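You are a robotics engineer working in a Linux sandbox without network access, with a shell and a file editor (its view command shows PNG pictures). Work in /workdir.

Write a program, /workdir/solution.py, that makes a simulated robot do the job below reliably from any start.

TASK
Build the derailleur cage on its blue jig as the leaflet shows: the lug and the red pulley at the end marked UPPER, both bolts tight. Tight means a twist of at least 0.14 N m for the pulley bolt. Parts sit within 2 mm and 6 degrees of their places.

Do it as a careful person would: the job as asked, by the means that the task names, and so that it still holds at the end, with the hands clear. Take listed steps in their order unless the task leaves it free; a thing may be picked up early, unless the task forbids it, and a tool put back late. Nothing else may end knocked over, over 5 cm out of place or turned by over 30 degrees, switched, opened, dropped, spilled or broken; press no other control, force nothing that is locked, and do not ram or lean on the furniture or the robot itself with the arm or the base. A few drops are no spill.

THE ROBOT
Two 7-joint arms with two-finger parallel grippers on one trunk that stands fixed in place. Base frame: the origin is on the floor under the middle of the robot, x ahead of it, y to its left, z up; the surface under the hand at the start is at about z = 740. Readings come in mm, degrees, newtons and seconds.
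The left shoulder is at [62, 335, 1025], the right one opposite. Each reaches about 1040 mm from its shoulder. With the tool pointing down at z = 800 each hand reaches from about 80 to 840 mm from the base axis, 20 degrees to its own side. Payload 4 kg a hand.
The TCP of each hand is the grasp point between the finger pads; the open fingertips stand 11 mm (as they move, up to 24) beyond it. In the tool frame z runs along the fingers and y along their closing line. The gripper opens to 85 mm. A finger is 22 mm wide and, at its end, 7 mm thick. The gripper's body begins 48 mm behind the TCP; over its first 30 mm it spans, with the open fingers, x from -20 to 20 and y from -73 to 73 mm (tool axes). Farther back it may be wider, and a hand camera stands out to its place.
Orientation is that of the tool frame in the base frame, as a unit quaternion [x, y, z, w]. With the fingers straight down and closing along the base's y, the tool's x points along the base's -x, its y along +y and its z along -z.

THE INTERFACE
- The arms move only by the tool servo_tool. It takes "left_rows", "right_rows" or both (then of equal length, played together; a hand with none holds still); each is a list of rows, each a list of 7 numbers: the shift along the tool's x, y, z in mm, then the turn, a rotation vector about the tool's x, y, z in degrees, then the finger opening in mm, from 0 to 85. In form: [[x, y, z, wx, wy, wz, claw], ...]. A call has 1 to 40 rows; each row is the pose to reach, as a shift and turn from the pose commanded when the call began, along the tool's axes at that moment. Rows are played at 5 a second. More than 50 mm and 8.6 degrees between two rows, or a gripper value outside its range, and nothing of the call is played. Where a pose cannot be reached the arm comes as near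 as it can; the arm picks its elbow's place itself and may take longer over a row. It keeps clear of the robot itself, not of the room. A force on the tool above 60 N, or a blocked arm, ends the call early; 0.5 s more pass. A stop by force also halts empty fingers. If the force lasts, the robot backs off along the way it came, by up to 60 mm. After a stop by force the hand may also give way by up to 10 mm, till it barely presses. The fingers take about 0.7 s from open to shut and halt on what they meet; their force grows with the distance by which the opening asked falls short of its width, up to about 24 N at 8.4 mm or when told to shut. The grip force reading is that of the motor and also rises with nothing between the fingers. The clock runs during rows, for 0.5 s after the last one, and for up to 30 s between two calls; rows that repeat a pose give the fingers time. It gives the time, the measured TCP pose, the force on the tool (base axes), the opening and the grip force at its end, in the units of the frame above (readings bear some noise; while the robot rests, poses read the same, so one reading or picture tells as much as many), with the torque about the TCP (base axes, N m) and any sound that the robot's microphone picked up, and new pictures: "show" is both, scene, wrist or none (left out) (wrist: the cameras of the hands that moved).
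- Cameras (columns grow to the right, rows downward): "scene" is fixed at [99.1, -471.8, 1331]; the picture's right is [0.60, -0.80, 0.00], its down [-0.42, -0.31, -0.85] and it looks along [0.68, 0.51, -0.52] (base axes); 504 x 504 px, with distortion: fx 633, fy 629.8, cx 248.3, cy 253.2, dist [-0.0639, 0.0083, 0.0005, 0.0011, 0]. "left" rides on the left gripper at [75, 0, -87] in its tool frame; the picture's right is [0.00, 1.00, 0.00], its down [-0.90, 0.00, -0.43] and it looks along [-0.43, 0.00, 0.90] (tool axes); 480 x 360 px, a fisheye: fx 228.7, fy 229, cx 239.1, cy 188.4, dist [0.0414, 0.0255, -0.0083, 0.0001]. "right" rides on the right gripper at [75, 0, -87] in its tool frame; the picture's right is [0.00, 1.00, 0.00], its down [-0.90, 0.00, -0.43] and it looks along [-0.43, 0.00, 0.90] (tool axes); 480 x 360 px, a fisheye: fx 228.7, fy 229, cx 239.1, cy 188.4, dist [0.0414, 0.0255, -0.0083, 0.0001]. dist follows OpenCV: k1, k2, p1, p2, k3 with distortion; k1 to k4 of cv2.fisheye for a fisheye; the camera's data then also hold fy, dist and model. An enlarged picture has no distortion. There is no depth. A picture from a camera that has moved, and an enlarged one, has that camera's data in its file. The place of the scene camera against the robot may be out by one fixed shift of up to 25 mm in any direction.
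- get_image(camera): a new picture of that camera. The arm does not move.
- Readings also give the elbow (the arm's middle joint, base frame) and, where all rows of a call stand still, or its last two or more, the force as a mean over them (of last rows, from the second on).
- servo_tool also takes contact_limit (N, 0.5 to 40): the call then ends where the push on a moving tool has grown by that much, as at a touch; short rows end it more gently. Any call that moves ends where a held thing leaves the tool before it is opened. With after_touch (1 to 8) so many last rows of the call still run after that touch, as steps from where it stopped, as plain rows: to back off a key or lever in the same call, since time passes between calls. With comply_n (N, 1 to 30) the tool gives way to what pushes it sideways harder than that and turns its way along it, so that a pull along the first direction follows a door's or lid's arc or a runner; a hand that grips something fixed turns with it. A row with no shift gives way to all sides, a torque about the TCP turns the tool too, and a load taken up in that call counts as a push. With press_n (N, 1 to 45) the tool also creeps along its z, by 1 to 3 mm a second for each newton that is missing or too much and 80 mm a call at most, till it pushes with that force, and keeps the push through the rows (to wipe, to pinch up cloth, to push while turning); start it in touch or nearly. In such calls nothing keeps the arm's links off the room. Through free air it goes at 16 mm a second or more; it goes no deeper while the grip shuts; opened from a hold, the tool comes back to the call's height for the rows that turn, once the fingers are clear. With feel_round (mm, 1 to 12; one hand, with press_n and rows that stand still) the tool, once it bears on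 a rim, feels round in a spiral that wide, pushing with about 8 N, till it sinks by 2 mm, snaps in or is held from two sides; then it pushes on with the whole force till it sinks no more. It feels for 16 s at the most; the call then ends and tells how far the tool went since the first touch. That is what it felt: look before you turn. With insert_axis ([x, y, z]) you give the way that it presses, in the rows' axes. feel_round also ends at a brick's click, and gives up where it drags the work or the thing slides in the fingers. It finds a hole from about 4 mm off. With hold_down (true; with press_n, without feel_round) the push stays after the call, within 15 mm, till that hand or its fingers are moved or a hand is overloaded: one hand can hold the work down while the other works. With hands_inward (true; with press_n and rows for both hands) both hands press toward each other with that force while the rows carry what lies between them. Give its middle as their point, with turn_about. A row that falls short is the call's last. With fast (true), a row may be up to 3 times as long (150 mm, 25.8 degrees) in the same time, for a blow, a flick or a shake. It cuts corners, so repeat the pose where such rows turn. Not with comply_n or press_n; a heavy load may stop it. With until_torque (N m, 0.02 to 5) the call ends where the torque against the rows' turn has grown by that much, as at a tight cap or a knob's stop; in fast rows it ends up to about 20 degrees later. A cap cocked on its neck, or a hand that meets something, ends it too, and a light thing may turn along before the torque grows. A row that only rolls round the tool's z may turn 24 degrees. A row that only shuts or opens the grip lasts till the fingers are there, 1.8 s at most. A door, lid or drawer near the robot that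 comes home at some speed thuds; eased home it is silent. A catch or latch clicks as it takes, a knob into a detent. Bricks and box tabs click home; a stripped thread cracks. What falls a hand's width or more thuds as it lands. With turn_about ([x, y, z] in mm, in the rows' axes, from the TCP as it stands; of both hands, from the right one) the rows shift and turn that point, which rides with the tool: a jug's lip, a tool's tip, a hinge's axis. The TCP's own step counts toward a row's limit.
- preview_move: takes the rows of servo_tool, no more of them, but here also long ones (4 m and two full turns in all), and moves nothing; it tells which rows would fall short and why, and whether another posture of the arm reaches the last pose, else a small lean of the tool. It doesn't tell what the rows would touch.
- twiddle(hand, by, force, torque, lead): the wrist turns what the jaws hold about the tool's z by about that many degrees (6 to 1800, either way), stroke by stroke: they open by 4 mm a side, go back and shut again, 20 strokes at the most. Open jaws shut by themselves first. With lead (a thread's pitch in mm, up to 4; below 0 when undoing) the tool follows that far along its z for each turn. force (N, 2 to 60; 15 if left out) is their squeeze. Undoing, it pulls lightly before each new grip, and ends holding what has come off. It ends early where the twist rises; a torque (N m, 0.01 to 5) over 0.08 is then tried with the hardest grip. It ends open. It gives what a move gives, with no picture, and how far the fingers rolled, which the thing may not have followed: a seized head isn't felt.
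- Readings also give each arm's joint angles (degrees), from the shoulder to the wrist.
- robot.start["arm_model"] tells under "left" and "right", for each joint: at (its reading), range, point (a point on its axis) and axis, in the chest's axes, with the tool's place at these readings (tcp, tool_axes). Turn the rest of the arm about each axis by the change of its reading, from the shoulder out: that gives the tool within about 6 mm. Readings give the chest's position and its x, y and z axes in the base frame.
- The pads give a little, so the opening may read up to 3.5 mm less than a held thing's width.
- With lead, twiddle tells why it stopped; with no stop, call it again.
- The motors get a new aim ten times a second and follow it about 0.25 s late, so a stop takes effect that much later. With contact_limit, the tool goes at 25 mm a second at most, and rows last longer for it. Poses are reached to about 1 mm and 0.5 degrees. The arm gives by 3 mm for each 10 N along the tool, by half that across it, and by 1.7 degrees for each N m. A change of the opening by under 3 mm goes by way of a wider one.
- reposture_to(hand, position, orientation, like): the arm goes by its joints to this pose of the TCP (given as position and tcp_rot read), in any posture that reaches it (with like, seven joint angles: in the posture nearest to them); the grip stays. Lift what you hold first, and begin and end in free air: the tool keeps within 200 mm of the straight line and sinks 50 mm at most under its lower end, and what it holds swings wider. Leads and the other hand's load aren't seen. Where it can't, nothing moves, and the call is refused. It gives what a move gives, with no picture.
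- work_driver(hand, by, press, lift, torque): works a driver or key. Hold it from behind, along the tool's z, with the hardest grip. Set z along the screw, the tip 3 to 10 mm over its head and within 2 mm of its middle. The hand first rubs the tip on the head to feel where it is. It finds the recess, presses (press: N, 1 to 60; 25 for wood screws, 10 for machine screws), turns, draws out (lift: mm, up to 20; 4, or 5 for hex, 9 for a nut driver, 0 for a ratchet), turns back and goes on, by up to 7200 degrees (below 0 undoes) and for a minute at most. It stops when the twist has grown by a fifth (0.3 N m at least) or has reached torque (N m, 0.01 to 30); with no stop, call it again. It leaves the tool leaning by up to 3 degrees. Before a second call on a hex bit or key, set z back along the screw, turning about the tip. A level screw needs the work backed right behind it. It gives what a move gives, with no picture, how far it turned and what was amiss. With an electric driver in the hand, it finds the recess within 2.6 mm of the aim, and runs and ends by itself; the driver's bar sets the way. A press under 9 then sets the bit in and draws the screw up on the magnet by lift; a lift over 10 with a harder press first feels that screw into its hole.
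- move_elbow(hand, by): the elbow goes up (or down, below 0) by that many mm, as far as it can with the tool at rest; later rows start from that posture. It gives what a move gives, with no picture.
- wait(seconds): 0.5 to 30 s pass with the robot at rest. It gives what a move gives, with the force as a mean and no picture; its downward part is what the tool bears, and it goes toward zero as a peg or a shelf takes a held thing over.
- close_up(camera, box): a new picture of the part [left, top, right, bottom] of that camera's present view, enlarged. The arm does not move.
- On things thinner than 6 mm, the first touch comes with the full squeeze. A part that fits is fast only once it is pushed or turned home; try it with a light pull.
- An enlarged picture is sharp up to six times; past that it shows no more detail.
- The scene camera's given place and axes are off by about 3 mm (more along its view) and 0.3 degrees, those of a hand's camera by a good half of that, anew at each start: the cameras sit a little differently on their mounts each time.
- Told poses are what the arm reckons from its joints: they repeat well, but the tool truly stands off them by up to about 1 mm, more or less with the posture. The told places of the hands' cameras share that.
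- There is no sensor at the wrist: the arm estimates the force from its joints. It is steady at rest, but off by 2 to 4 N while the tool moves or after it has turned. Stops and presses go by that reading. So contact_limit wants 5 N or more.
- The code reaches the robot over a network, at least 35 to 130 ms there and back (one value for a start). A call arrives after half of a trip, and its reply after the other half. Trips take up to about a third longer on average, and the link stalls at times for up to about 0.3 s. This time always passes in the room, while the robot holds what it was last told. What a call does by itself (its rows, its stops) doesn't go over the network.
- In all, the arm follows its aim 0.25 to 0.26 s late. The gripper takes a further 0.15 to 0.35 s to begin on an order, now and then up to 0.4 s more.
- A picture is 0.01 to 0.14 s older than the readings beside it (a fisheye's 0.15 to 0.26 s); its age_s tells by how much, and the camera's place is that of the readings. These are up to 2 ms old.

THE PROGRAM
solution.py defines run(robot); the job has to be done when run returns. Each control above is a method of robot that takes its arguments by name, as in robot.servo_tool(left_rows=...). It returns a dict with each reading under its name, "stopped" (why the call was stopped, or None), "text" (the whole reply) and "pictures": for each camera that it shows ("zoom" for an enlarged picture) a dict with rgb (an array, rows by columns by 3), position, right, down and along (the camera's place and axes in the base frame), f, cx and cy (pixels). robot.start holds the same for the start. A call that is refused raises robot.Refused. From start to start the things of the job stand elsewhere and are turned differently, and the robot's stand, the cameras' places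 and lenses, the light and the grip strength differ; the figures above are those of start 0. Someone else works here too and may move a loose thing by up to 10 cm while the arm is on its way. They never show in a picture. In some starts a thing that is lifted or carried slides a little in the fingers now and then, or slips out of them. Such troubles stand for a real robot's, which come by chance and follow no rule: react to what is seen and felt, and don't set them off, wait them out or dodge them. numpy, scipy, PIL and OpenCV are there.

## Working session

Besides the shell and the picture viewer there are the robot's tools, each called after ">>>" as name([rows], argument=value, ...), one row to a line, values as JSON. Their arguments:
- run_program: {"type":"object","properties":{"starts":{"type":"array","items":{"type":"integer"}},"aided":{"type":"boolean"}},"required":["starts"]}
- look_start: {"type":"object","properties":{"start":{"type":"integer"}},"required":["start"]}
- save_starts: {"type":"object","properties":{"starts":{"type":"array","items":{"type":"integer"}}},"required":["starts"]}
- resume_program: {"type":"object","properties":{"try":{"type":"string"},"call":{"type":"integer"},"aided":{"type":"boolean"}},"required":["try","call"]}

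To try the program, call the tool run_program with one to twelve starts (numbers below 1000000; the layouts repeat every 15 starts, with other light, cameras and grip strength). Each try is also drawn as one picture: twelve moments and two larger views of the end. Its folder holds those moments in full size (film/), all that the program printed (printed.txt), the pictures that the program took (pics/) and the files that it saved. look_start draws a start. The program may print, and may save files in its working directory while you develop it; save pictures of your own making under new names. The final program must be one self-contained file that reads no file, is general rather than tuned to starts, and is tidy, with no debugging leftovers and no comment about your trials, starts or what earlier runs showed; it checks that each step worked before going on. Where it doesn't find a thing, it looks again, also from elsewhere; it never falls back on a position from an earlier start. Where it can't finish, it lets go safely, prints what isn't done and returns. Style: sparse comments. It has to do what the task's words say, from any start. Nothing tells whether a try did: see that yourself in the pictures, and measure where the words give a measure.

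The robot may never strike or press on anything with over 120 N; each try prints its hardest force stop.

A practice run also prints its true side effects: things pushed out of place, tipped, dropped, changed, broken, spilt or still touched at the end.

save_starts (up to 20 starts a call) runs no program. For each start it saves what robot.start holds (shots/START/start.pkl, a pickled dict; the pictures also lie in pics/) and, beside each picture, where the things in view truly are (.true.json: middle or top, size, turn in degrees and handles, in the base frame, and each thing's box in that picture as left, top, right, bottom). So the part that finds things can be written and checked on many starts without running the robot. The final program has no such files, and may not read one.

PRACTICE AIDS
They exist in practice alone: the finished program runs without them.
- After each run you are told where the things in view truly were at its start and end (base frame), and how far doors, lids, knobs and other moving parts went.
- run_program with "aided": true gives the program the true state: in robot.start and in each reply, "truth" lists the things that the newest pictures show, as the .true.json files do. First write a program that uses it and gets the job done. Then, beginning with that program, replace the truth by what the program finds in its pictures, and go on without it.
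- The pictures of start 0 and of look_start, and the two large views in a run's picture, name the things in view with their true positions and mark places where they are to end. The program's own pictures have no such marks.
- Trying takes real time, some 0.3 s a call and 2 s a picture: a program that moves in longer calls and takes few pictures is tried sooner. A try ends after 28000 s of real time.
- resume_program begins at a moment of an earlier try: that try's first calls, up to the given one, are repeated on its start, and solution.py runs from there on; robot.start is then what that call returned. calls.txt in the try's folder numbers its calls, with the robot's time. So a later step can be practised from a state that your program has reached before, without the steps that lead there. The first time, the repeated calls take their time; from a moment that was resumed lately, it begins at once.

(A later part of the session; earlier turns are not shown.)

View /workdir/pics/a.png

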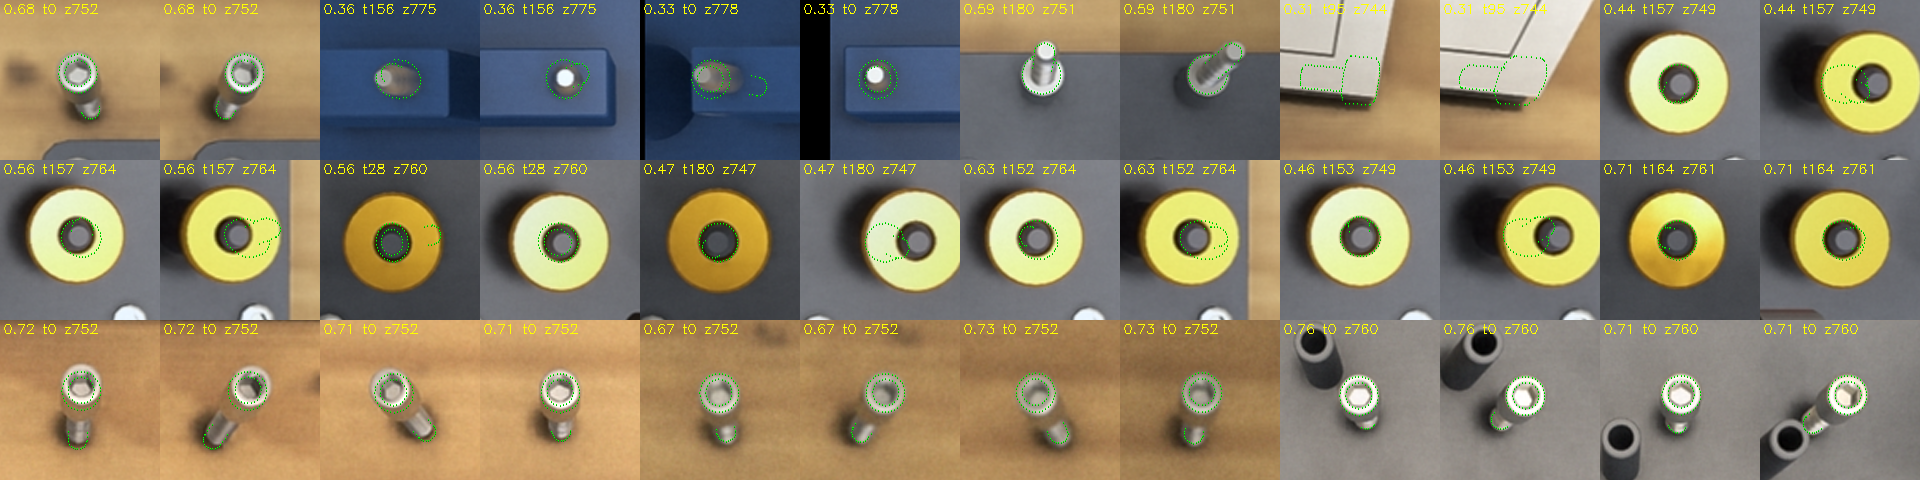

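View /workdir/pics/b.png

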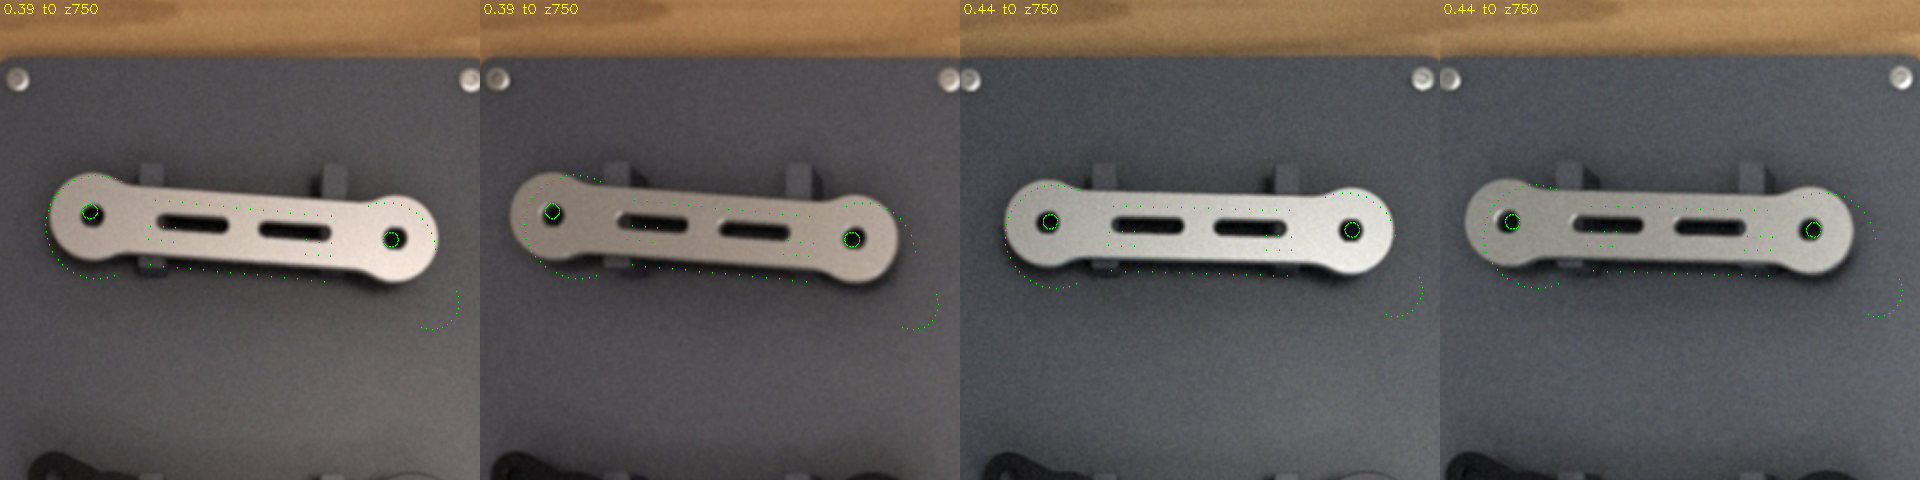

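```bash
cd /workdir; ls; cat mk.sh; wc -l src/*.py dev/*.py; cat src/a_geom.py src/b_view.py
```

```text
__pycache__
dev
mk.sh
mont.py
pics
runs
shots
solution.py
src
start0
#!/bin/bash
cat src/[a-y]_*.py src/z_debug.py "$@" > solution.py; python3 -m py_compile solution.py
   90 src/a_geom.py
  275 src/b_view.py
  166 src/c_arm.py
  215 src/d_parts.py
  114 src/e_bench.py
  129 src/f_find.py
   32 src/z_debug.py
   43 dev/base0.py
    5 dev/e1.py
   47 dev/e10.py
   22 dev/e11.py
   22 dev/e12.py
   35 dev/e13.py
   24 dev/e14.py
   24 dev/e2.py
   32 dev/e3.py
   55 dev/e3lib.py
   19 dev/e4.py
   24 dev/e5.py
    6 dev/e6.py
   26 dev/e7.py
   21 dev/e8.py
   27 dev/e9.py
   70 dev/fingerfit.py
   11 dev/g1.py
   42 dev/g2.py
   22 dev/g3.py
   55 dev/lib.py
   16 dev/t1.py
   29 dev/t2.py
   15 dev/top.py
 1713 total
"""Builds the derailleur cage on its jig. Lengths are in mm, angles in degrees."""
import cv2
import numpy as np
from scipy.ndimage import map_coordinates
from scipy.spatial.transform import Rotation

EX, EY, EZ = np.eye(3)


def vec(*values):
    return np.array(values, float)


def unit(v):
    v = np.asarray(v, float)
    return v / np.maximum(np.linalg.norm(v, axis=-1, keepdims=True), 1e-12)


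def norm(v):
    return float(np.linalg.norm(v))


def gap(a, b):
    return norm(np.asarray(a)[:2] - np.asarray(b)[:2])


def at_height(p, z):
    return vec(p[0], p[1], z)


def rot(turn):
    return cv2.Rodrigues(np.radians(np.asarray(turn, float)))[0]


def turn_of(R):
    return Rotation.from_matrix(R).as_rotvec(degrees=True)


def heading(v):
    return float(np.degrees(np.arctan2(v[1], v[0])))


def level(yaw):
    return vec(np.cos(np.radians(yaw)), np.sin(np.radians(yaw)), 0)


def wrap(angle, period=360.):
    return (angle + period / 2) % period - period / 2


def tilt_of(axis):
    return float(np.degrees(np.arccos(np.clip(axis[2], -1, 1))))


def tool_axes(yaw, lean=0.):
    """Fingers down, the camera on the side `yaw`; with `lean` the tips swing out to that side."""
    return rot(yaw * EZ) @ rot(-lean * EY) @ np.diag([1., -1., -1.])


class Pose:
    def __init__(self, p=(0, 0, 0), R=np.eye(3)):
        self.p, self.R = np.array(p, float), np.array(R, float)

    def __matmul__(self, other):
        return Pose(self(other.p), self.R @ other.R)

    def __call__(self, points):
        return np.asarray(points, float) @ self.R.T + self.p

    def local(self, points):
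        return (np.asarray(points, float) - self.p) @ self.R

    def inverse(self):
        return Pose(-self.p @ self.R, self.R.T)

    def shifted(self, by):
        return Pose(self.p + by, self.R)

    def nudged(self, step):
        return Pose(self.p + step[:3], rot(step[3:6]) @ self.R)

    @property
    def yaw(self):
        return heading(self.R[:, 0])

    @property
    def axis(self):
        return self.R[:, 2]


# ---------------------------------------------------------------- pictures and edge fitting

class View:
    """A picture with its lens and the pose of its camera."""

    def __init__(self, picture, pose=None, hand=None, opening=0.):
        self.hand, self.opening = hand, opening
        self.rgb = np.asarray(picture['rgb'])
        self.pose = pose or told_pose(picture)
        self.f = vec(picture['f'], picture.get('fy', picture['f']))
        self.centre = vec(picture['cx'], picture['cy'])
        self.dist = picture.get('dist')
        self.fisheye = picture.get('model') == 'fisheye'
        self.size = vec(self.rgb.shape[1], self.rgb.shape[0])
        self._cache = {}

    def _bend(self, angle):
        k = self.dist
        return 1 + angle ** 2 * (k[0] + angle ** 2 * (k[1] + angle ** 2 * (k[2] + angle ** 2 * k[3])))

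    def project(self, points):
        v = self.pose.local(points)
        if self.fisheye:
            r = np.maximum(np.linalg.norm(v[..., :2], axis=-1, keepdims=True), 1e-9)
            angle = np.minimum(np.arctan2(r, v[..., 2:]), 1.6)
            return v[..., :2] / r * angle * self._bend(angle) * self.f + self.centre
        xy = v[..., :2] / np.maximum(v[..., 2:], 1e-3)
        if self.dist is not None:
            r2 = np.minimum((xy ** 2).sum(-1, keepdims=True), 2)
            xy = xy * (1 + r2 * (self.dist[0] + r2 * self.dist[1]))
        return xy * self.f + self.centre

    def rays(self, pixels):
        xy = seen = (np.asarray(pixels, float) - self.centre) / self.f
        if self.fisheye:
            angle = r = np.maximum(np.linalg.norm(seen, axis=-1, keepdims=True), 1e-9)
            for _ in range(8):
                angle = r / self._bend(angle)
            xy = seen / r * np.tan(np.minimum(angle, 1.5))
        elif self.dist is not None:
            for _ in range(5):
                r2 = (xy ** 2).sum(-1, keepdims=True)
                xy = seen / (1 + r2 * (self.dist[0] + r2 * self.dist[1]))
        return unit(np.concatenate([xy, np.ones_like(xy[..., :1])], -1)) @ self.pose.R.T

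    def on_plane(self, pixels, z):
        rays = self.rays(pixels)
        return self.pose.p + rays * (z - self.pose.p[2]) / np.minimum(rays[..., 2:], -1e-3)

    def inside(self, pixels, margin=0):
        return np.all((pixels >= margin) & (pixels <= self.size - 1 - margin), axis=-1)

    def shows(self, points):
        """Which points the camera's own gripper leaves in sight."""
        points = np.asarray(points, float)
        clear = np.ones(points.shape[:-1], bool)
        if self.hand is not None:
            eye = self.hand.local(self.pose.p)
            way = self.hand.local(points) - eye + 1e-9
            for low, high in gripper_boxes(self.opening):
                a, b = (low - eye) / way, (high - eye) / way
                enter, leave = np.minimum(a, b).max(-1), np.maximum(a, b).min(-1)
                clear &= (enter > leave) | (enter > 1) | (leave < 0)
        return clear

    def scale(self, point):
        """Pixels per mm at a point."""
        return self.f[0] / self.pose.local(point)[2]

    def soft(self, sigma):
        if sigma not in self._cache:
            self._cache[sigma] = smooth(16 * np.sqrt(self.rgb + np.float32(8)), sigma)
        return self._cache[sigma]

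    def edges(self, sigma, floor):
        """Edge directions as doubled angles: near unit length on edges whose contrast exceeds the floor."""
        if (sigma, floor) not in self._cache:
            dx, dy = (cv2.Sobel(self.soft(sigma), -1, *order, scale=sigma / 8) for order in ((1, 0), (0, 1)))
            xx, yy, xy = (cv2.transform(a * b, np.ones((1, 3))) for a, b in ((dx, dx), (dy, dy), (dx, dy)))
            ridge = cv2.dilate(xx + yy, np.ones((2 * round(3 * sigma) + 1,) * 2, np.uint8))
            energy = np.maximum(xx + yy, .45 * ridge) + np.float32(floor ** 2)
            self._cache[sigma, floor] = np.dstack([xx - yy, 2 * xy]) / energy[..., None]
        return self._cache[sigma, floor]

    def from_above(self, centre, half, pitch):
        """The picture turned to look straight down, `pitch` mm a pixel at the centre, and which pixels it holds."""
        size = np.round(2 * np.ones(2) * half / pitch).astype(int)
        offset = (centre - self.pose.p) / pitch
        lens = dict(f=-offset[2], cx=size[0] // 2 - offset[0], cy=size[1] // 2 + offset[1])
        top = View(dict(lens, rgb=np.zeros(size[::-1])), Pose(self.pose.p, np.diag([1., -1., -1.])))
        points = top.on_plane(np.dstack(np.meshgrid(*map(np.arange, size))), centre[2])
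        pixels = self.project(points)
        top.rgb = sample(self.rgb, pixels)
        clear = cv2.resize(self.shows(points[::4, ::4]).astype(np.float32), tuple(map(int, size)))
        return top, self.inside(pixels, 3) & (clear > .99)


def told_pose(picture):
    axes = np.array([picture['right'], picture['down'], picture['along']], float).T
    return Pose(picture['position'], Rotation.from_matrix(axes).as_matrix())


def sample(image, pixels):
    flat = np.asarray(pixels, np.float32).reshape(-1, pixels.shape[-2], 2)
    values = cv2.remap(image, flat, None, cv2.INTER_LINEAR, borderMode=cv2.BORDER_REPLICATE)
    return values.reshape(pixels.shape[:-1] + image.shape[2:])


def smooth(image, sigma):
    return cv2.GaussianBlur(np.asarray(image, np.float32), (0, 0), sigma)


def line(a, b, count, outward):
    """Edges are rows of a point, a tangent and the direction out of the thing."""
    a, b = vec(*a), vec(*b)
    points = a + (b - a) * np.linspace(0, 1, count)[:, None]
    return np.hstack([points, np.tile(unit(b - a), (count, 1)), np.tile(outward, (count, 1))])


def arc(centre, radius, count, start=0., end=None, hole=False, u=EX, v=EY):
    angles = np.linspace(start, start + 360, count, endpoint=False) if end is None else np.linspace(start, end, count)
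    cos, sin = np.cos(np.radians(angles))[:, None], np.sin(np.radians(angles))[:, None]
    radial = cos * u + sin * v
    return np.hstack([vec(*centre) + radius * radial, cos * v - sin * u, -radial if hole else radial])


def placed(edges, pose):
    return np.hstack([pose(edges[:, :3]), edges[:, 3:6] @ pose.R.T, edges[:, 6:] @ pose.R.T])


def edge_pixels(view, edges):
    pixels = view.project(edges[:, :3])
    along = unit(view.project(edges[:, :3] + .05 * edges[:, 3:6]) - pixels)
    across = np.c_[-along[:, 1], along[:, 0]]
    outward = (across * (view.project(edges[:, :3] + .05 * edges[:, 6:]) - pixels)).sum(1)
    return pixels, across * np.where(outward < 0, -1, 1)[:, None]


def find_edges(field, pixels, across, reach):
    """The strongest step near each pixel: a fall outward in a one-channel field, any change in a colour one."""
    steps = np.linspace(-reach, reach, 2 * int(max(reach * 2, 6)) + 1)
    probes = pixels[:, None] + steps[None, :, None] * across[:, None]
    change = sample(field, probes - across[:, None]) - sample(field, probes + across[:, None])
    if change.ndim == 3:
        change = np.linalg.norm(change, axis=2)
    left, mid, right = change[:, :-2], change[:, 1:-1], change[:, 2:]
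    peaks = np.where((mid >= left) & (mid >= right), mid, 0)
    best = (peaks * (1 - .5 * (steps[1:-1] / reach) ** 2)).argmax(1)
    left, mid, right, strength = (a[np.arange(len(best)), best] for a in (left, mid, right, peaks))
    between = np.clip(.5 * (right - left) / np.maximum(2 * mid - left - right, 1e-6), -.5, .5)
    return steps[best + 1] + between * (steps[1] - steps[0]), strength


def fit_pose(sights, outline, pose, spread, reaches=(1.2, .7, .4, .25), floor=3.):
    """Moves a pose until the outline lies on edges in the (view, field) pairs; gives it and the share that fits."""
    start, total, share = pose, np.zeros(6), 0.
    stiffness = np.diag(1 / np.maximum(np.asarray(spread, float), 1e-4) ** 2)
    for reach in reaches:
        slopes, offsets, found = [], [], []
        for view, field in sights:
            edges = placed(outline(pose.local(view.pose.p)), pose)
            pixels, across = edge_pixels(view, edges)
            keep = view.inside(pixels, 4) & view.shows(edges[:, :3])
            if not keep.any():
                continue
            points, pixels, across = edges[keep, :3], pixels[keep], across[keep]
            scale = view.scale(points.mean(0))
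            offset, strength = find_edges(field, pixels, across, max(reach * scale, 2.))
            moves = [*np.eye(3), *(np.radians(np.cross(e, points - pose.p)) for e in np.eye(3))]
            slopes.append(np.stack([((view.project(points + .1 * m) - pixels) * across).sum(1) * 10 for m in moves], 1))
            offsets.append(offset)
            found.append(strength > floor)
        if not slopes:
            return pose, 0.
        slopes, offsets, found = np.vstack(slopes), np.concatenate(offsets), np.concatenate(found)
        step, width = np.zeros(6), max(reach * scale, 2.)
        for width in (width, width / 2, max(width / 4, 1.), max(width / 4, 1.)):
            weight = found / (1 + ((offsets - slopes @ step) / width) ** 2) ** 2 * min(1., 30 / len(found))
            step = np.linalg.solve(slopes.T * weight @ slopes + stiffness,
                                   slopes.T * weight @ offsets - stiffness @ total)
        total = total + step
        pose = start.nudged(total)
        share = float(np.mean(found & (abs(offsets - slopes @ step) < 1.3))) * min(1., len(found) / 12)
    return pose, share


def template(view, outline, pose):
    """The pixels of the outline that are in sight, and their doubled angles."""
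    edges = placed(outline(pose.local(view.pose.p)), pose)
    pixels, across = edge_pixels(view, edges)
    keep = view.inside(pixels) & view.shows(edges[:, :3])
    x, y = across[keep].T
    return pixels[keep], np.c_[x * x - y * y, 2 * x * y]


def slide_search(view, outline, poses, span, floor=5.):
    """Slides each pose on its level to where the picture's edges agree best; gives each with its score, up to 1."""
    scale = view.scale(poses[0].p)
    sigma = float(max(round(.22 * scale), 1))
    field = view.edges(sigma, floor)
    ticks = np.linspace(-1, 1, 2 * int(span * scale / sigma + 2) + 1) * span * scale
    shifts = np.stack(np.meshgrid(ticks, ticks), -1).reshape(-1, 1, 2)
    results = []
    for pose in poses:
        pixels, angles = template(view, outline, pose)
        if len(pixels) < 8:
            results.append((0., pose))
            continue
        scores = np.einsum('spk,pk->s', sample(field, pixels + shifts), angles) / len(pixels)
        point = view.on_plane(view.project(pose.p) + shifts[scores.argmax(), 0], pose.p[2])
        results.append((float(scores.max()), Pose(point, pose.R)))
    return results


def best_of(scored):
    return max(scored, key=lambda entry: entry[0])


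def sightings(view, outline, attitudes, z, pitch, floor, least):
    """Scans a whole picture for an outline in any of these attitudes; gives scores and poses on the level z."""
    corners = view.on_plane(view.size * [[0, .5], [1, .5], [.5, 0], [.5, 1]], z)
    low, high = corners.min(0), corners.max(0)
    top, held = view.from_above((low + high) / 2, np.minimum(high - low, 600)[:2] / 2, pitch)
    field = top.edges(1.2, floor) * held[..., None]
    best, which = np.zeros(held.shape, np.float32), np.zeros(held.shape, int)
    for index, R in enumerate(attitudes):
        pose = Pose((low + high) / 2, R)
        pixels, angles = template(top, outline, pose)
        cells = np.round(pixels - top.project(pose.p)).astype(int)
        reach = abs(cells).max()
        kernel = np.zeros((2 * reach + 1, 2 * reach + 1, 2), np.float32)
        np.add.at(kernel, (cells[:, 1] + reach, cells[:, 0] + reach), angles / len(cells))
        score = sum(cv2.filter2D(field[..., k], -1, kernel[..., k], borderType=cv2.BORDER_CONSTANT) for k in (0, 1))
        which[score > best] = index
        best = np.maximum(best, score)
    peaks = (best > least) & (best == cv2.dilate(best, np.ones((15, 15), np.uint8)))
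    return [(float(best[row, column]), Pose(top.on_plane((column, row), z), attitudes[which[row, column]]))
            for row, column in np.argwhere(peaks)]


def bright_spots(view, z):
    """Outlines, on the level z, of the spots that are brighter or more golden than their surroundings."""
    shrink = 1 / (1.5 * view.scale(view.on_plane(view.size / 2, z)))
    small = cv2.resize(view.rgb, None, fx=shrink, fy=shrink, interpolation=cv2.INTER_AREA)

    def features(rgb):
        green, blue = np.log(rgb[..., 1] + 20), np.log(rgb[..., 2] + 20)
        return np.dstack([green, blue, green - blue])
    small = cv2.medianBlur(cv2.copyMakeBorder(small, *[13] * 4, cv2.BORDER_REFLECT), 27)[13:-13, 13:-13]
    around = cv2.dilate(features(small.astype(np.float32)), np.ones((5, 5), np.uint8))
    excess = (features(smooth(view.rgb, .8)) - cv2.resize(around, view.rgb.shape[1::-1])).max(2)
    spots = []
    for least in (.17, .3):
        mask = cv2.morphologyEx((excess > least).astype(np.uint8), cv2.MORPH_CLOSE, np.ones((5, 5), np.uint8))
        for contour in outer_contours(mask):
            if cv2.contourArea(contour) > 30 and view.inside(contour, 2).all():
                spots.append(view.on_plane(contour[:, 0], z))
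    return [spot[:, :2].astype(np.float32) for spot in spots if view.shows(spot.mean(0))]


def outer_contours(mask):
    return cv2.findContours(mask.astype(np.uint8), cv2.RETR_EXTERNAL, cv2.CHAIN_APPROX_NONE)[0]


def crossing(eyes, points):
    """The place nearest to the lines from these eyes through these points, and how far they miss it."""
    squashes = [np.eye(3) - np.outer(ray, ray) for ray in unit(np.subtract(points, eyes))]
    place = np.linalg.lstsq(sum(squashes), sum(s @ eye for s, eye in zip(squashes, eyes)), rcond=None)[0]
    return place, max(norm(s @ (place - eye)) for s, eye in zip(squashes, eyes))


def colour_sights(views):
    return [(view, view.soft(1.)) for view in views]
```

```bash
cd /workdir; cat src/c_arm.py src/d_parts.py
```

```text
# ---------------------------------------------------------------- the hands

WIDE_OPEN = 85.
CAMERA_MOUNT = Pose([75, 0, -87], rot(-25.47 * EY) @ rot(90 * EZ))


def tip_length(opening):
    """How far the fingertips stand beyond the TCP."""
    return np.sqrt(57.2 ** 2 - (opening / 2 - 5.6) ** 2) - 32.6


def gripper_boxes(opening):
    half, tip = opening / 2, tip_length(opening)
    boxes = [((-30, -45, -110), (30, 45, -60)), ((-21, -25, -60), (21, 25, -47))]
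    for side in (-1, 1):
        for width, inner, outer, back, front in ((11.2, half + .2, half + 7.5, tip - 38, tip + .2),
                                                 (8, half + 7, half + 15, tip - 38, tip - 6),
                                                 (16, half * .85, half + 24, tip - 55, tip - 38),
                                                 (20, half * .5, half + 30, -60, tip - 55)):
            low, high = sorted((side * inner, side * outer))
            boxes.append(((-width, low, back), (width, high, front)))
    return [(vec(*low), vec(*high)) for low, high in boxes]


def finger_edges(side):
    """Dark-to-light edges of an open finger's pad, in the tool frame."""
    y, tip, heel, half, corner = 42.84, 11.1, -26.58, 10.92, 4.93
    flat, rim = half - corner, vec(np.cos(.6), 0, np.sin(.6)) * corner
    edges = np.vstack([
        line((-half, y, heel + 2), (-half, y, tip - corner), 24, -EY),
        arc((-flat, y, tip - corner), corner, 6, 0, 90, u=-EX, v=EZ),
        line((-flat, y, tip), (flat, y, tip), 12, EZ),
        line(rim + (flat, y + 1.5, tip - corner), rim + (flat, y + 6, tip - corner), 14, EX),
        line((half, y + 1.74, heel + 1), (half, y + 1.74, tip - corner), 20, EY),
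        line((half, y + 6.81, heel + 1), (half, y + 6.81, tip - 14), 14, -EY),
        line((-half, y + .5, heel), (-half, y + 3.5, heel), 10, -EX)])
    return edges * np.tile([1, side, 1], 3)


class Arm:
    def __init__(self, robot, name):
        self.robot, self.name = robot, name
        self.side = 1 if name == 'left' else -1
        model = robot.start['arm_model'][name]
        self.shoulder = Pose(robot.start['chest position'], np.array(robot.start['chest axes']).T)(model['point'][1])
        self.lens = View(robot.start['pictures'][name], CAMERA_MOUNT)
        self.read(robot.start)
        self.told_offset = self.pose.local(robot.start['pictures'][name]['position'])
        self.aim, self.doubt, self.claw = self.pose, .2, WIDE_OPEN

    @staticmethod
    def yaw_of(R):
        return wrap(heading(R[:, 1]) + 90)

    @property
    def yaw(self):
        """The commanded yaw, counted on past half a turn as the last joint is wound."""
        wound = -self.side * self.joints[6]
        return wound + wrap(self.yaw_of(self.aim.R) - wound)

    def read(self, reply):
        def value(key):
            return reply[f'{self.name}_{key}']
        self.reply = reply
        self.pose = Pose(value('position'), Rotation.from_quat(value('tcp_rot')).as_matrix())
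        self.force, self.torque = vec(*value('contact_force')), vec(*value('ft_torque'))
        self.opening, self.elbow, self.joints = value('opening'), vec(*value('elbow')), vec(*value('joint angles'))
        return reply

    def resync(self, reply):
        """Takes the readings of a call that chose its own end pose."""
        self.read(reply)
        self.aim, self.doubt = self.pose, 1.
        return reply

    def play(self, poses, claws, pressing=False, **options):
        """Rows are relative to the commanded pose, so that is tracked through the scatter of the readings."""
        start = self.aim
        rows = [[*map(float, start.local(pose.p)), *map(float, turn_of(start.R.T @ pose.R)), float(claw)]
                for pose, claw in zip(poses, claws)]
        reply = self.read(self.robot.servo_tool(**{f'{self.name}_rows': np.round(rows, 4).tolist()}, **options))
        self.aim, self.claw = poses[-1], claws[-1]
        self.doubt += (norm(self.aim.p - start.p) / 200) ** 2 + .01
        if reply['stopped'] and 'press_n' not in options:
            way = unit(self.aim.p - start.p)
            self.aim = self.aim.shifted(way * (way @ (self.pose.p - self.aim.p)))
        shift, turn = self.pose.p - self.aim.p, turn_of(self.pose.R @ self.aim.R.T)
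        if 'press_n' in options or norm(turn) > 1.5 or norm(shift) > (8 if pressing else 2):
            self.aim, self.doubt = self.pose, 1.
        elif not pressing and not reply['stopped'] and norm(self.aim.p - start.p) > 1:
            gain = self.doubt = self.doubt / (1 + self.doubt)
            self.aim = self.aim.nudged(np.r_[gain * shift, .3 * turn * (norm(rows[-1][3:6]) > 1)])
        return reply

    def path(self, goals, step):
        poses, at, yaw = [], self.aim, self.yaw
        for goal in goals:
            turn = self.yaw_of(goal.R) - yaw if norm(goal.R - at.R) > 1e-6 else 0.
            first = rot(-yaw * EZ) @ at.R
            swing = turn_of(rot(-(yaw + turn) * EZ) @ goal.R @ first.T)
            count = int(np.ceil(max(norm(goal.p - at.p) / step, np.hypot(turn, norm(swing)) / 7.8, 1e-3)))
            for t in np.arange(1, count + 1) / count:
                poses.append(Pose(at.p + t * (goal.p - at.p), rot((yaw + t * turn) * EZ) @ rot(t * swing) @ first))
            at, yaw = goal, yaw + turn
        return poses

    def move(self, *goals, claw=None, step=35., settle=0, **options):
        """Goes through the goals; tells whether it arrived."""
        poses = self.path(goals, step) + [goals[-1]] * settle
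        while poses:
            count = 1
            while count < min(40, len(poses)) and norm(turn_of(self.aim.R.T @ poses[count].R)) < 165:
                count += 1
            if self.play(poses[:count], [self.claw if claw is None else claw] * count, **options)['stopped']:
                return False
            poses = self.path(poses[count:count + 1], step + 3) + poses[count + 1:]
        return norm(self.pose.p - goals[-1].p) < 2.5

    def shift(self, by, **options):
        return self.move(self.aim.shifted(by), **options)

    def grip(self, *claws):
        self.play([self.aim] * len(claws), claws)

    def rest(self, seconds=.5):
        self.read(self.robot.wait(seconds=seconds))

    def view_of(self, picture):
        told = told_pose(picture)
        R = told.R @ CAMERA_MOUNT.R.T
        self.told_offset += .15 * ((told.p - self.pose.p) @ R - self.told_offset)
        hand = Pose(told.p - R @ self.told_offset, R)
        return View(picture, hand @ self.lens.pose, hand, self.opening)

    def look(self):
        return self.view_of(self.robot.get_image(camera=self.name)['pictures'][self.name])

    def zoom(self, point, radius):
        local = self.pose.local(point)
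        half = float(np.clip(radius / norm(local - self.lens.pose.p) * self.lens.f[0], 34, 130))
        middle = np.clip(self.lens.project(local), half, self.lens.size - half)
        box = np.round(np.r_[middle - half, middle + half]).tolist()
        return self.view_of(self.robot.close_up(camera=self.name, box=box)['pictures']['zoom'])

    def calibrate(self):
        """Finds how the camera sits on its mount from the outline of the open fingers."""
        grid = np.stack(np.meshgrid(*[np.arange(-6, 6.1, .5)] * 3), -1).reshape(-1, 3)
        sights, score = [], 0
        for side in (-1, 1):
            view = self.zoom(self.pose([0, 47 * side, -9]), 24)
            view.pose, view.hand = CAMERA_MOUNT, None
            grey = view.rgb.mean(2)
            edges = finger_edges(side)[::2]
            across = 3 * edge_pixels(view, edges)[1]
            pixels, soft = view.project(edges[:, :3] + grid[:, None]), smooth(np.log(grey + 10), 2.5)
            score = score + np.clip(sample(soft, pixels + across) - sample(soft, pixels - across), -.1, .5).mean(1)
            sights.append((view, -smooth(grey, .8)))
        edges = np.vstack([finger_edges(-1), finger_edges(1)])
        fingers, share = fit_pose(sights, lambda eye: edges, Pose(grid[score.argmax()]),
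                                  (3, 3, 3, .2, .2, .2), (.7, .4, .25, .25), 2.5)
        if share > .6:
            self.lens.pose = fingers.inverse() @ CAMERA_MOUNT
        note('calibration', self.name, share, self.lens.pose.p - CAMERA_MOUNT.p, turn_of(fingers.R))  #D
        return share > .6


# ---------------------------------------------------------------- shapes of the parts

POST_X, POST_TOP, POST_BORE = 46., 12.5, 2.21
PIN_X, PIN_TOP, JIG_SEAT, JIG_BASE = 11., 41.5, 34., 6.
JIG_HALF = (75., 35.)
TRAY_HALF, TRAY_TOP, TRAY_REST = (100., 80.), 8., 20.
BOLT_TIP = -12.


def silhouette(contour, eye, low, high, chamfer):
    """The edges at which a chamfered slab with this contour ends, seen from the eye."""
    outward = contour[:, 6:]
    above = eye[2] - (low + high) / 2 + 1e-6
    slope = -((eye - contour[:, :3]) * outward).sum(1) / above
    steep = abs(slope) < 1
    edges = contour.copy()
    edges[:, 2] = np.where(slope > 0, high - chamfer * steep, low + chamfer * steep)
    edges[:, :3] -= outward * chamfer * ~steep[:, None]
    edges[:, 6:] = unit(outward + slope[:, None] * EZ)
    return edges


def cylinder(eye, radius, low, high, chamfer, count=40, centre=(0, 0, 0)):
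    edges = [silhouette(arc(centre, radius, count), eye, low, high, chamfer)]
    toward = unit(eye - centre)
    flank = int(norm(toward[:2]) * (high - low - 2 * chamfer) * count / (7 * radius))
    for side in (-1, 1) if flank > 1 else ():
        out = side * unit(np.cross(EZ, toward))
        foot = centre + radius * out
        edges.append(line(foot + (low + chamfer) * EZ, foot + (high - chamfer) * EZ, flank, out))
    return np.vstack(edges)


def bore(eye, centre, radius, half, chamfer, count):
    edges = silhouette(arc(centre, radius, count, hole=True), eye, -half, half, chamfer)
    way = eye - edges[:, :3]
    mouth = edges[:, :2] + way[:, :2] * (np.sign(eye[2]) * half - edges[:, 2:3]) / (way[:, 2:] + 1e-6)
    return edges[np.linalg.norm(mouth - vec(*centre)[:2], axis=1) < radius + chamfer + .01]


def both_sides(x0, x1, y, count, hole=False):
    return np.vstack([line((x0, side * y, 0), (x1, side * y, 0), count, (-side if hole else side) * EY)
                      for side in (-1, 1)])


def shield_outline(eye):
    return np.vstack([cylinder(eye, 10, -.8, .8, .4, 60),
                      arc((0, 0, .8 * np.sign(eye[2])), 3.9, 16, hole=True)])


def bush_outline(eye):
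    return np.vstack([cylinder(eye, 6, -2.5, 2.5, .45, 48), bore(eye, (0, 0, 0), 3.5, 2.5, .45, 20)])


def bolt_outline(eye):
    """The flank of the head mirrors the table, so its end faces count wherever they show."""
    facing = unit(eye)[2]
    shank = cylinder(eye, 1.95, BOLT_TIP, -3, .4, 24)
    way = eye - shank[:, :3]
    under_head = shank[:, :2] + way[:, :2] * (-3 - shank[:, 2:3]) / (way[:, 2:] + 1e-6)
    shank = shank[(shank[:, 2] < -4) & ((np.linalg.norm(under_head, axis=1) > 4.3) | (facing < 0))]
    if facing > .5:
        return np.vstack([shank, arc((0, 0, 2.8), 3.85, 36), arc((0, 0, 3), 2.6, 24, hole=True)])
    if facing < -.5:
        return np.vstack([shank, arc((0, 0, -2.8), 3.85, 32, heading(eye) - 145, heading(eye) + 145)])
    return np.vstack([shank, cylinder(eye, 4, -3, 3, .45, 40)])


def pulley_outline(teeth, radius):
    tooth = [line((radius, -.7, 0), (radius, .7, 0), 2, EX)]
    for side in (-1, 1):
        tooth.append(line((radius - .8, 1.68 * side, 0), (radius - 3.2, 2.2 * side, 0), 2, unit((.22, side, 0))))
    root = level(180 / teeth)
    tooth.append(arc((radius - 2.2) * root, 4, 3, 150 + 180 / teeth, 210 + 180 / teeth, hole=True))
    contour = np.vstack([placed(np.vstack(tooth), Pose(R=rot(360 * k / teeth * EZ))) for k in range(teeth)])

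    def outline(eye):
        return silhouette(contour, eye, -1.1, 1.1, .3)
    return outline


def post_mouths(eye=None):
    return np.vstack([arc((side * POST_X, 0, POST_TOP), POST_BORE, 30, hole=True) for side in (-1, 1)])


OUTER_CONTOUR = np.vstack([both_sides(-28, 28, 10, 14), arc((-POST_X, 0, 0), 16, 30, 65, 295),
                           arc((POST_X, 0, 0), 16, 12, 10, 115), arc((62.8, -14.1, 0), 8, 12, -110, 30),
                           both_sides(21, 29, 2.6, 3, True), both_sides(-29, -21, 2.6, 3, True)])
INNER_CONTOUR = np.vstack([both_sides(-32, 32, 10, 14), arc((-POST_X, 0, 0), 13, 24, 70, 290),
                           arc((POST_X, 0, 0), 13, 24, -110, 110),
                           both_sides(8, 23, 2.6, 5, True), both_sides(-23, -8, 2.6, 5, True)])


def outer_outline(eye):
    edges = silhouette(OUTER_CONTOUR, eye, -1.5, 1.5, .35)
    return np.vstack([edges, post_mouths()]) if unit(eye)[2] > .3 else edges


def inner_outline(eye):
    return np.vstack([silhouette(INNER_CONTOUR, eye, -1.5, 1.5, .35),
                      *(bore(eye, (side * POST_X, 0, 0), 3.6, 1.5, .35, 12) for side in (-1, 1))])


def slab_contour(half_length, half_width, count):
    ends = placed(both_sides(8 - half_width, half_width - 8, half_length, count), Pose(R=rot(90 * EZ)))
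    return np.vstack([both_sides(8 - half_length, half_length - 8, half_width, count), ends])


def jig_base_outline(eye):
    return silhouette(slab_contour(*JIG_HALF, 16), eye, 0, JIG_BASE, .5)


def tray_outline(eye):
    return silhouette(slab_contour(*TRAY_HALF, 20), eye, 0, TRAY_TOP, .5)


def jig_top_outline(eye):
    edges = []
    for side in (-1, 1):
        edges += [arc((side * POST_X, 0, JIG_SEAT), 11, 30), arc((side * PIN_X, 0, PIN_TOP), 1.65, 16),
                  cylinder(eye, 3, JIG_SEAT, PIN_TOP - 3, 0, 20, vec(side * PIN_X, 0, 0))]
    return np.vstack(edges)


class Solid:
    """A box, grown by a radius in its own x and y."""

    def __init__(self, pose, half, radius=0.):
        self.pose, self.half, self.radius = pose, vec(*half), radius

    def moved(self, pose):
        return Solid(pose @ self.pose, self.half, self.radius)

    def rim(self):
        ring = arc((0, 0, 0), self.radius, 24) if self.radius else both_sides(-self.half[0], *self.half[:2], 20)
        return self.pose(np.vstack([ring[:, :3] + side * self.half[2] * EZ for side in (-1, 1)]))

    def distance(self, points):
        x, y, z = np.moveaxis(abs(self.pose.local(points)) - self.half, -1, 0)
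        return corner_distance(corner_distance(x, y) - self.radius, z)


def corner_distance(a, b):
    return np.where((a > 0) & (b > 0), np.sqrt(a * a + b * b), np.maximum(a, b))


def disc(x, y, radius, low, high):
    return Solid(Pose((x, y, (low + high) / 2)), (0, 0, (high - low) / 2), radius)


def clearance(solids, points, enough=30.):
    """The distance from each point to the nearest solid, as far as it matters."""
    points = np.asarray(points, float)
    low, high = points.reshape(-1, 3).min(0), points.reshape(-1, 3).max(0)
    nearest = np.full(points.shape[:-1], enough)
    for solid in solids:
        if solid.distance((low + high) / 2) < norm(high - low) / 2 + enough:
            nearest = np.minimum(nearest, solid.distance(points))
    return nearest


def turned(period, step):
    return [rot(yaw * EZ) for yaw in np.arange(0, period - 1e-6, step)]


def tipped(tilts, step=30):
    return [rot(yaw * EZ) @ rot(tilt * EY) for tilt in tilts for yaw in range(0, 360, step)]


class Kind:
    """A sort of part. `under` is how far below its middle the fingertips may reach."""

    def __init__(self, name, outline, solids, width, under, resting, leaning=(), teeth=0):
        self.name, self.outline, self.solids, self.teeth = name, outline, solids, teeth
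        self.width, self.under, self.resting, self.leaning = width, under, resting, list(leaning)
        self.hull = np.vstack([solid.rim() for solid in solids])
        self.reach, self.foot = np.linalg.norm(self.hull, axis=1).max(), -self.hull[:, 2].min()
        self.is_large, self.is_plate = self.reach > 20, self.reach > 50
        self.contrast = 2. if self.is_plate else 3.5


def pulley(name, teeth, radius):
    return Kind(name, pulley_outline(teeth, radius), [disc(0, 0, radius, -1.1, 1.1), disc(0, 0, 9, -2.5, 2.5)],
                2 * radius, 8, turned(360 / teeth, 60 / teeth), teeth=teeth)


def plate_solids(boss):
    return [Solid(Pose(), (POST_X, 10, 1.5))] + [disc(x, 0, boss, -1.5, 1.5) for x in (-POST_X, POST_X)]


SHIELD = Kind('dust shield', shield_outline, [disc(0, 0, 10, -.85, .85)], 20, 2.8, [np.eye(3)], tipped((25, 45, 65)))
BUSH = Kind('bush', bush_outline, [disc(0, 0, 6, -2.5, 2.5)], 12, 4, [np.eye(3)], tipped((40, 90)))
BOLT = Kind('bolt', bolt_outline, [disc(0, 0, 4, -3, 3), disc(0, 0, 2, BOLT_TIP, -3)], 8, 5.5,
            [np.eye(3), rot(180 * EX)],
            tipped((25, 55, 125, 155)) + tipped((80, 90), 15))
RED, PURPLE = pulley('red pulley', 11, 24.5), pulley('purple pulley', 13, 28.5)
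OUTER = Kind('outer plate', outer_outline, plate_solids(16) + [disc(62.8, -14.1, 8, -1.5, 1.5)]
             + [disc(x, 0, 3, 1.5, POST_TOP) for x in (-POST_X, POST_X)], 20, 7, turned(360, 4))
INNER = Kind('inner plate', inner_outline, plate_solids(13), 20, 4, turned(180, 4),
             [R @ rot(35 * EX) for R in turned(360, 4)])


class Part:
    def __init__(self, kind, pose):
        self.kind, self.pose = kind, pose

    @property
    def solids(self):
        return [solid.moved(self.pose) for solid in self.kind.solids]

    @property
    def bottom(self):
        return self.pose(self.kind.hull)[:, 2].min()
```

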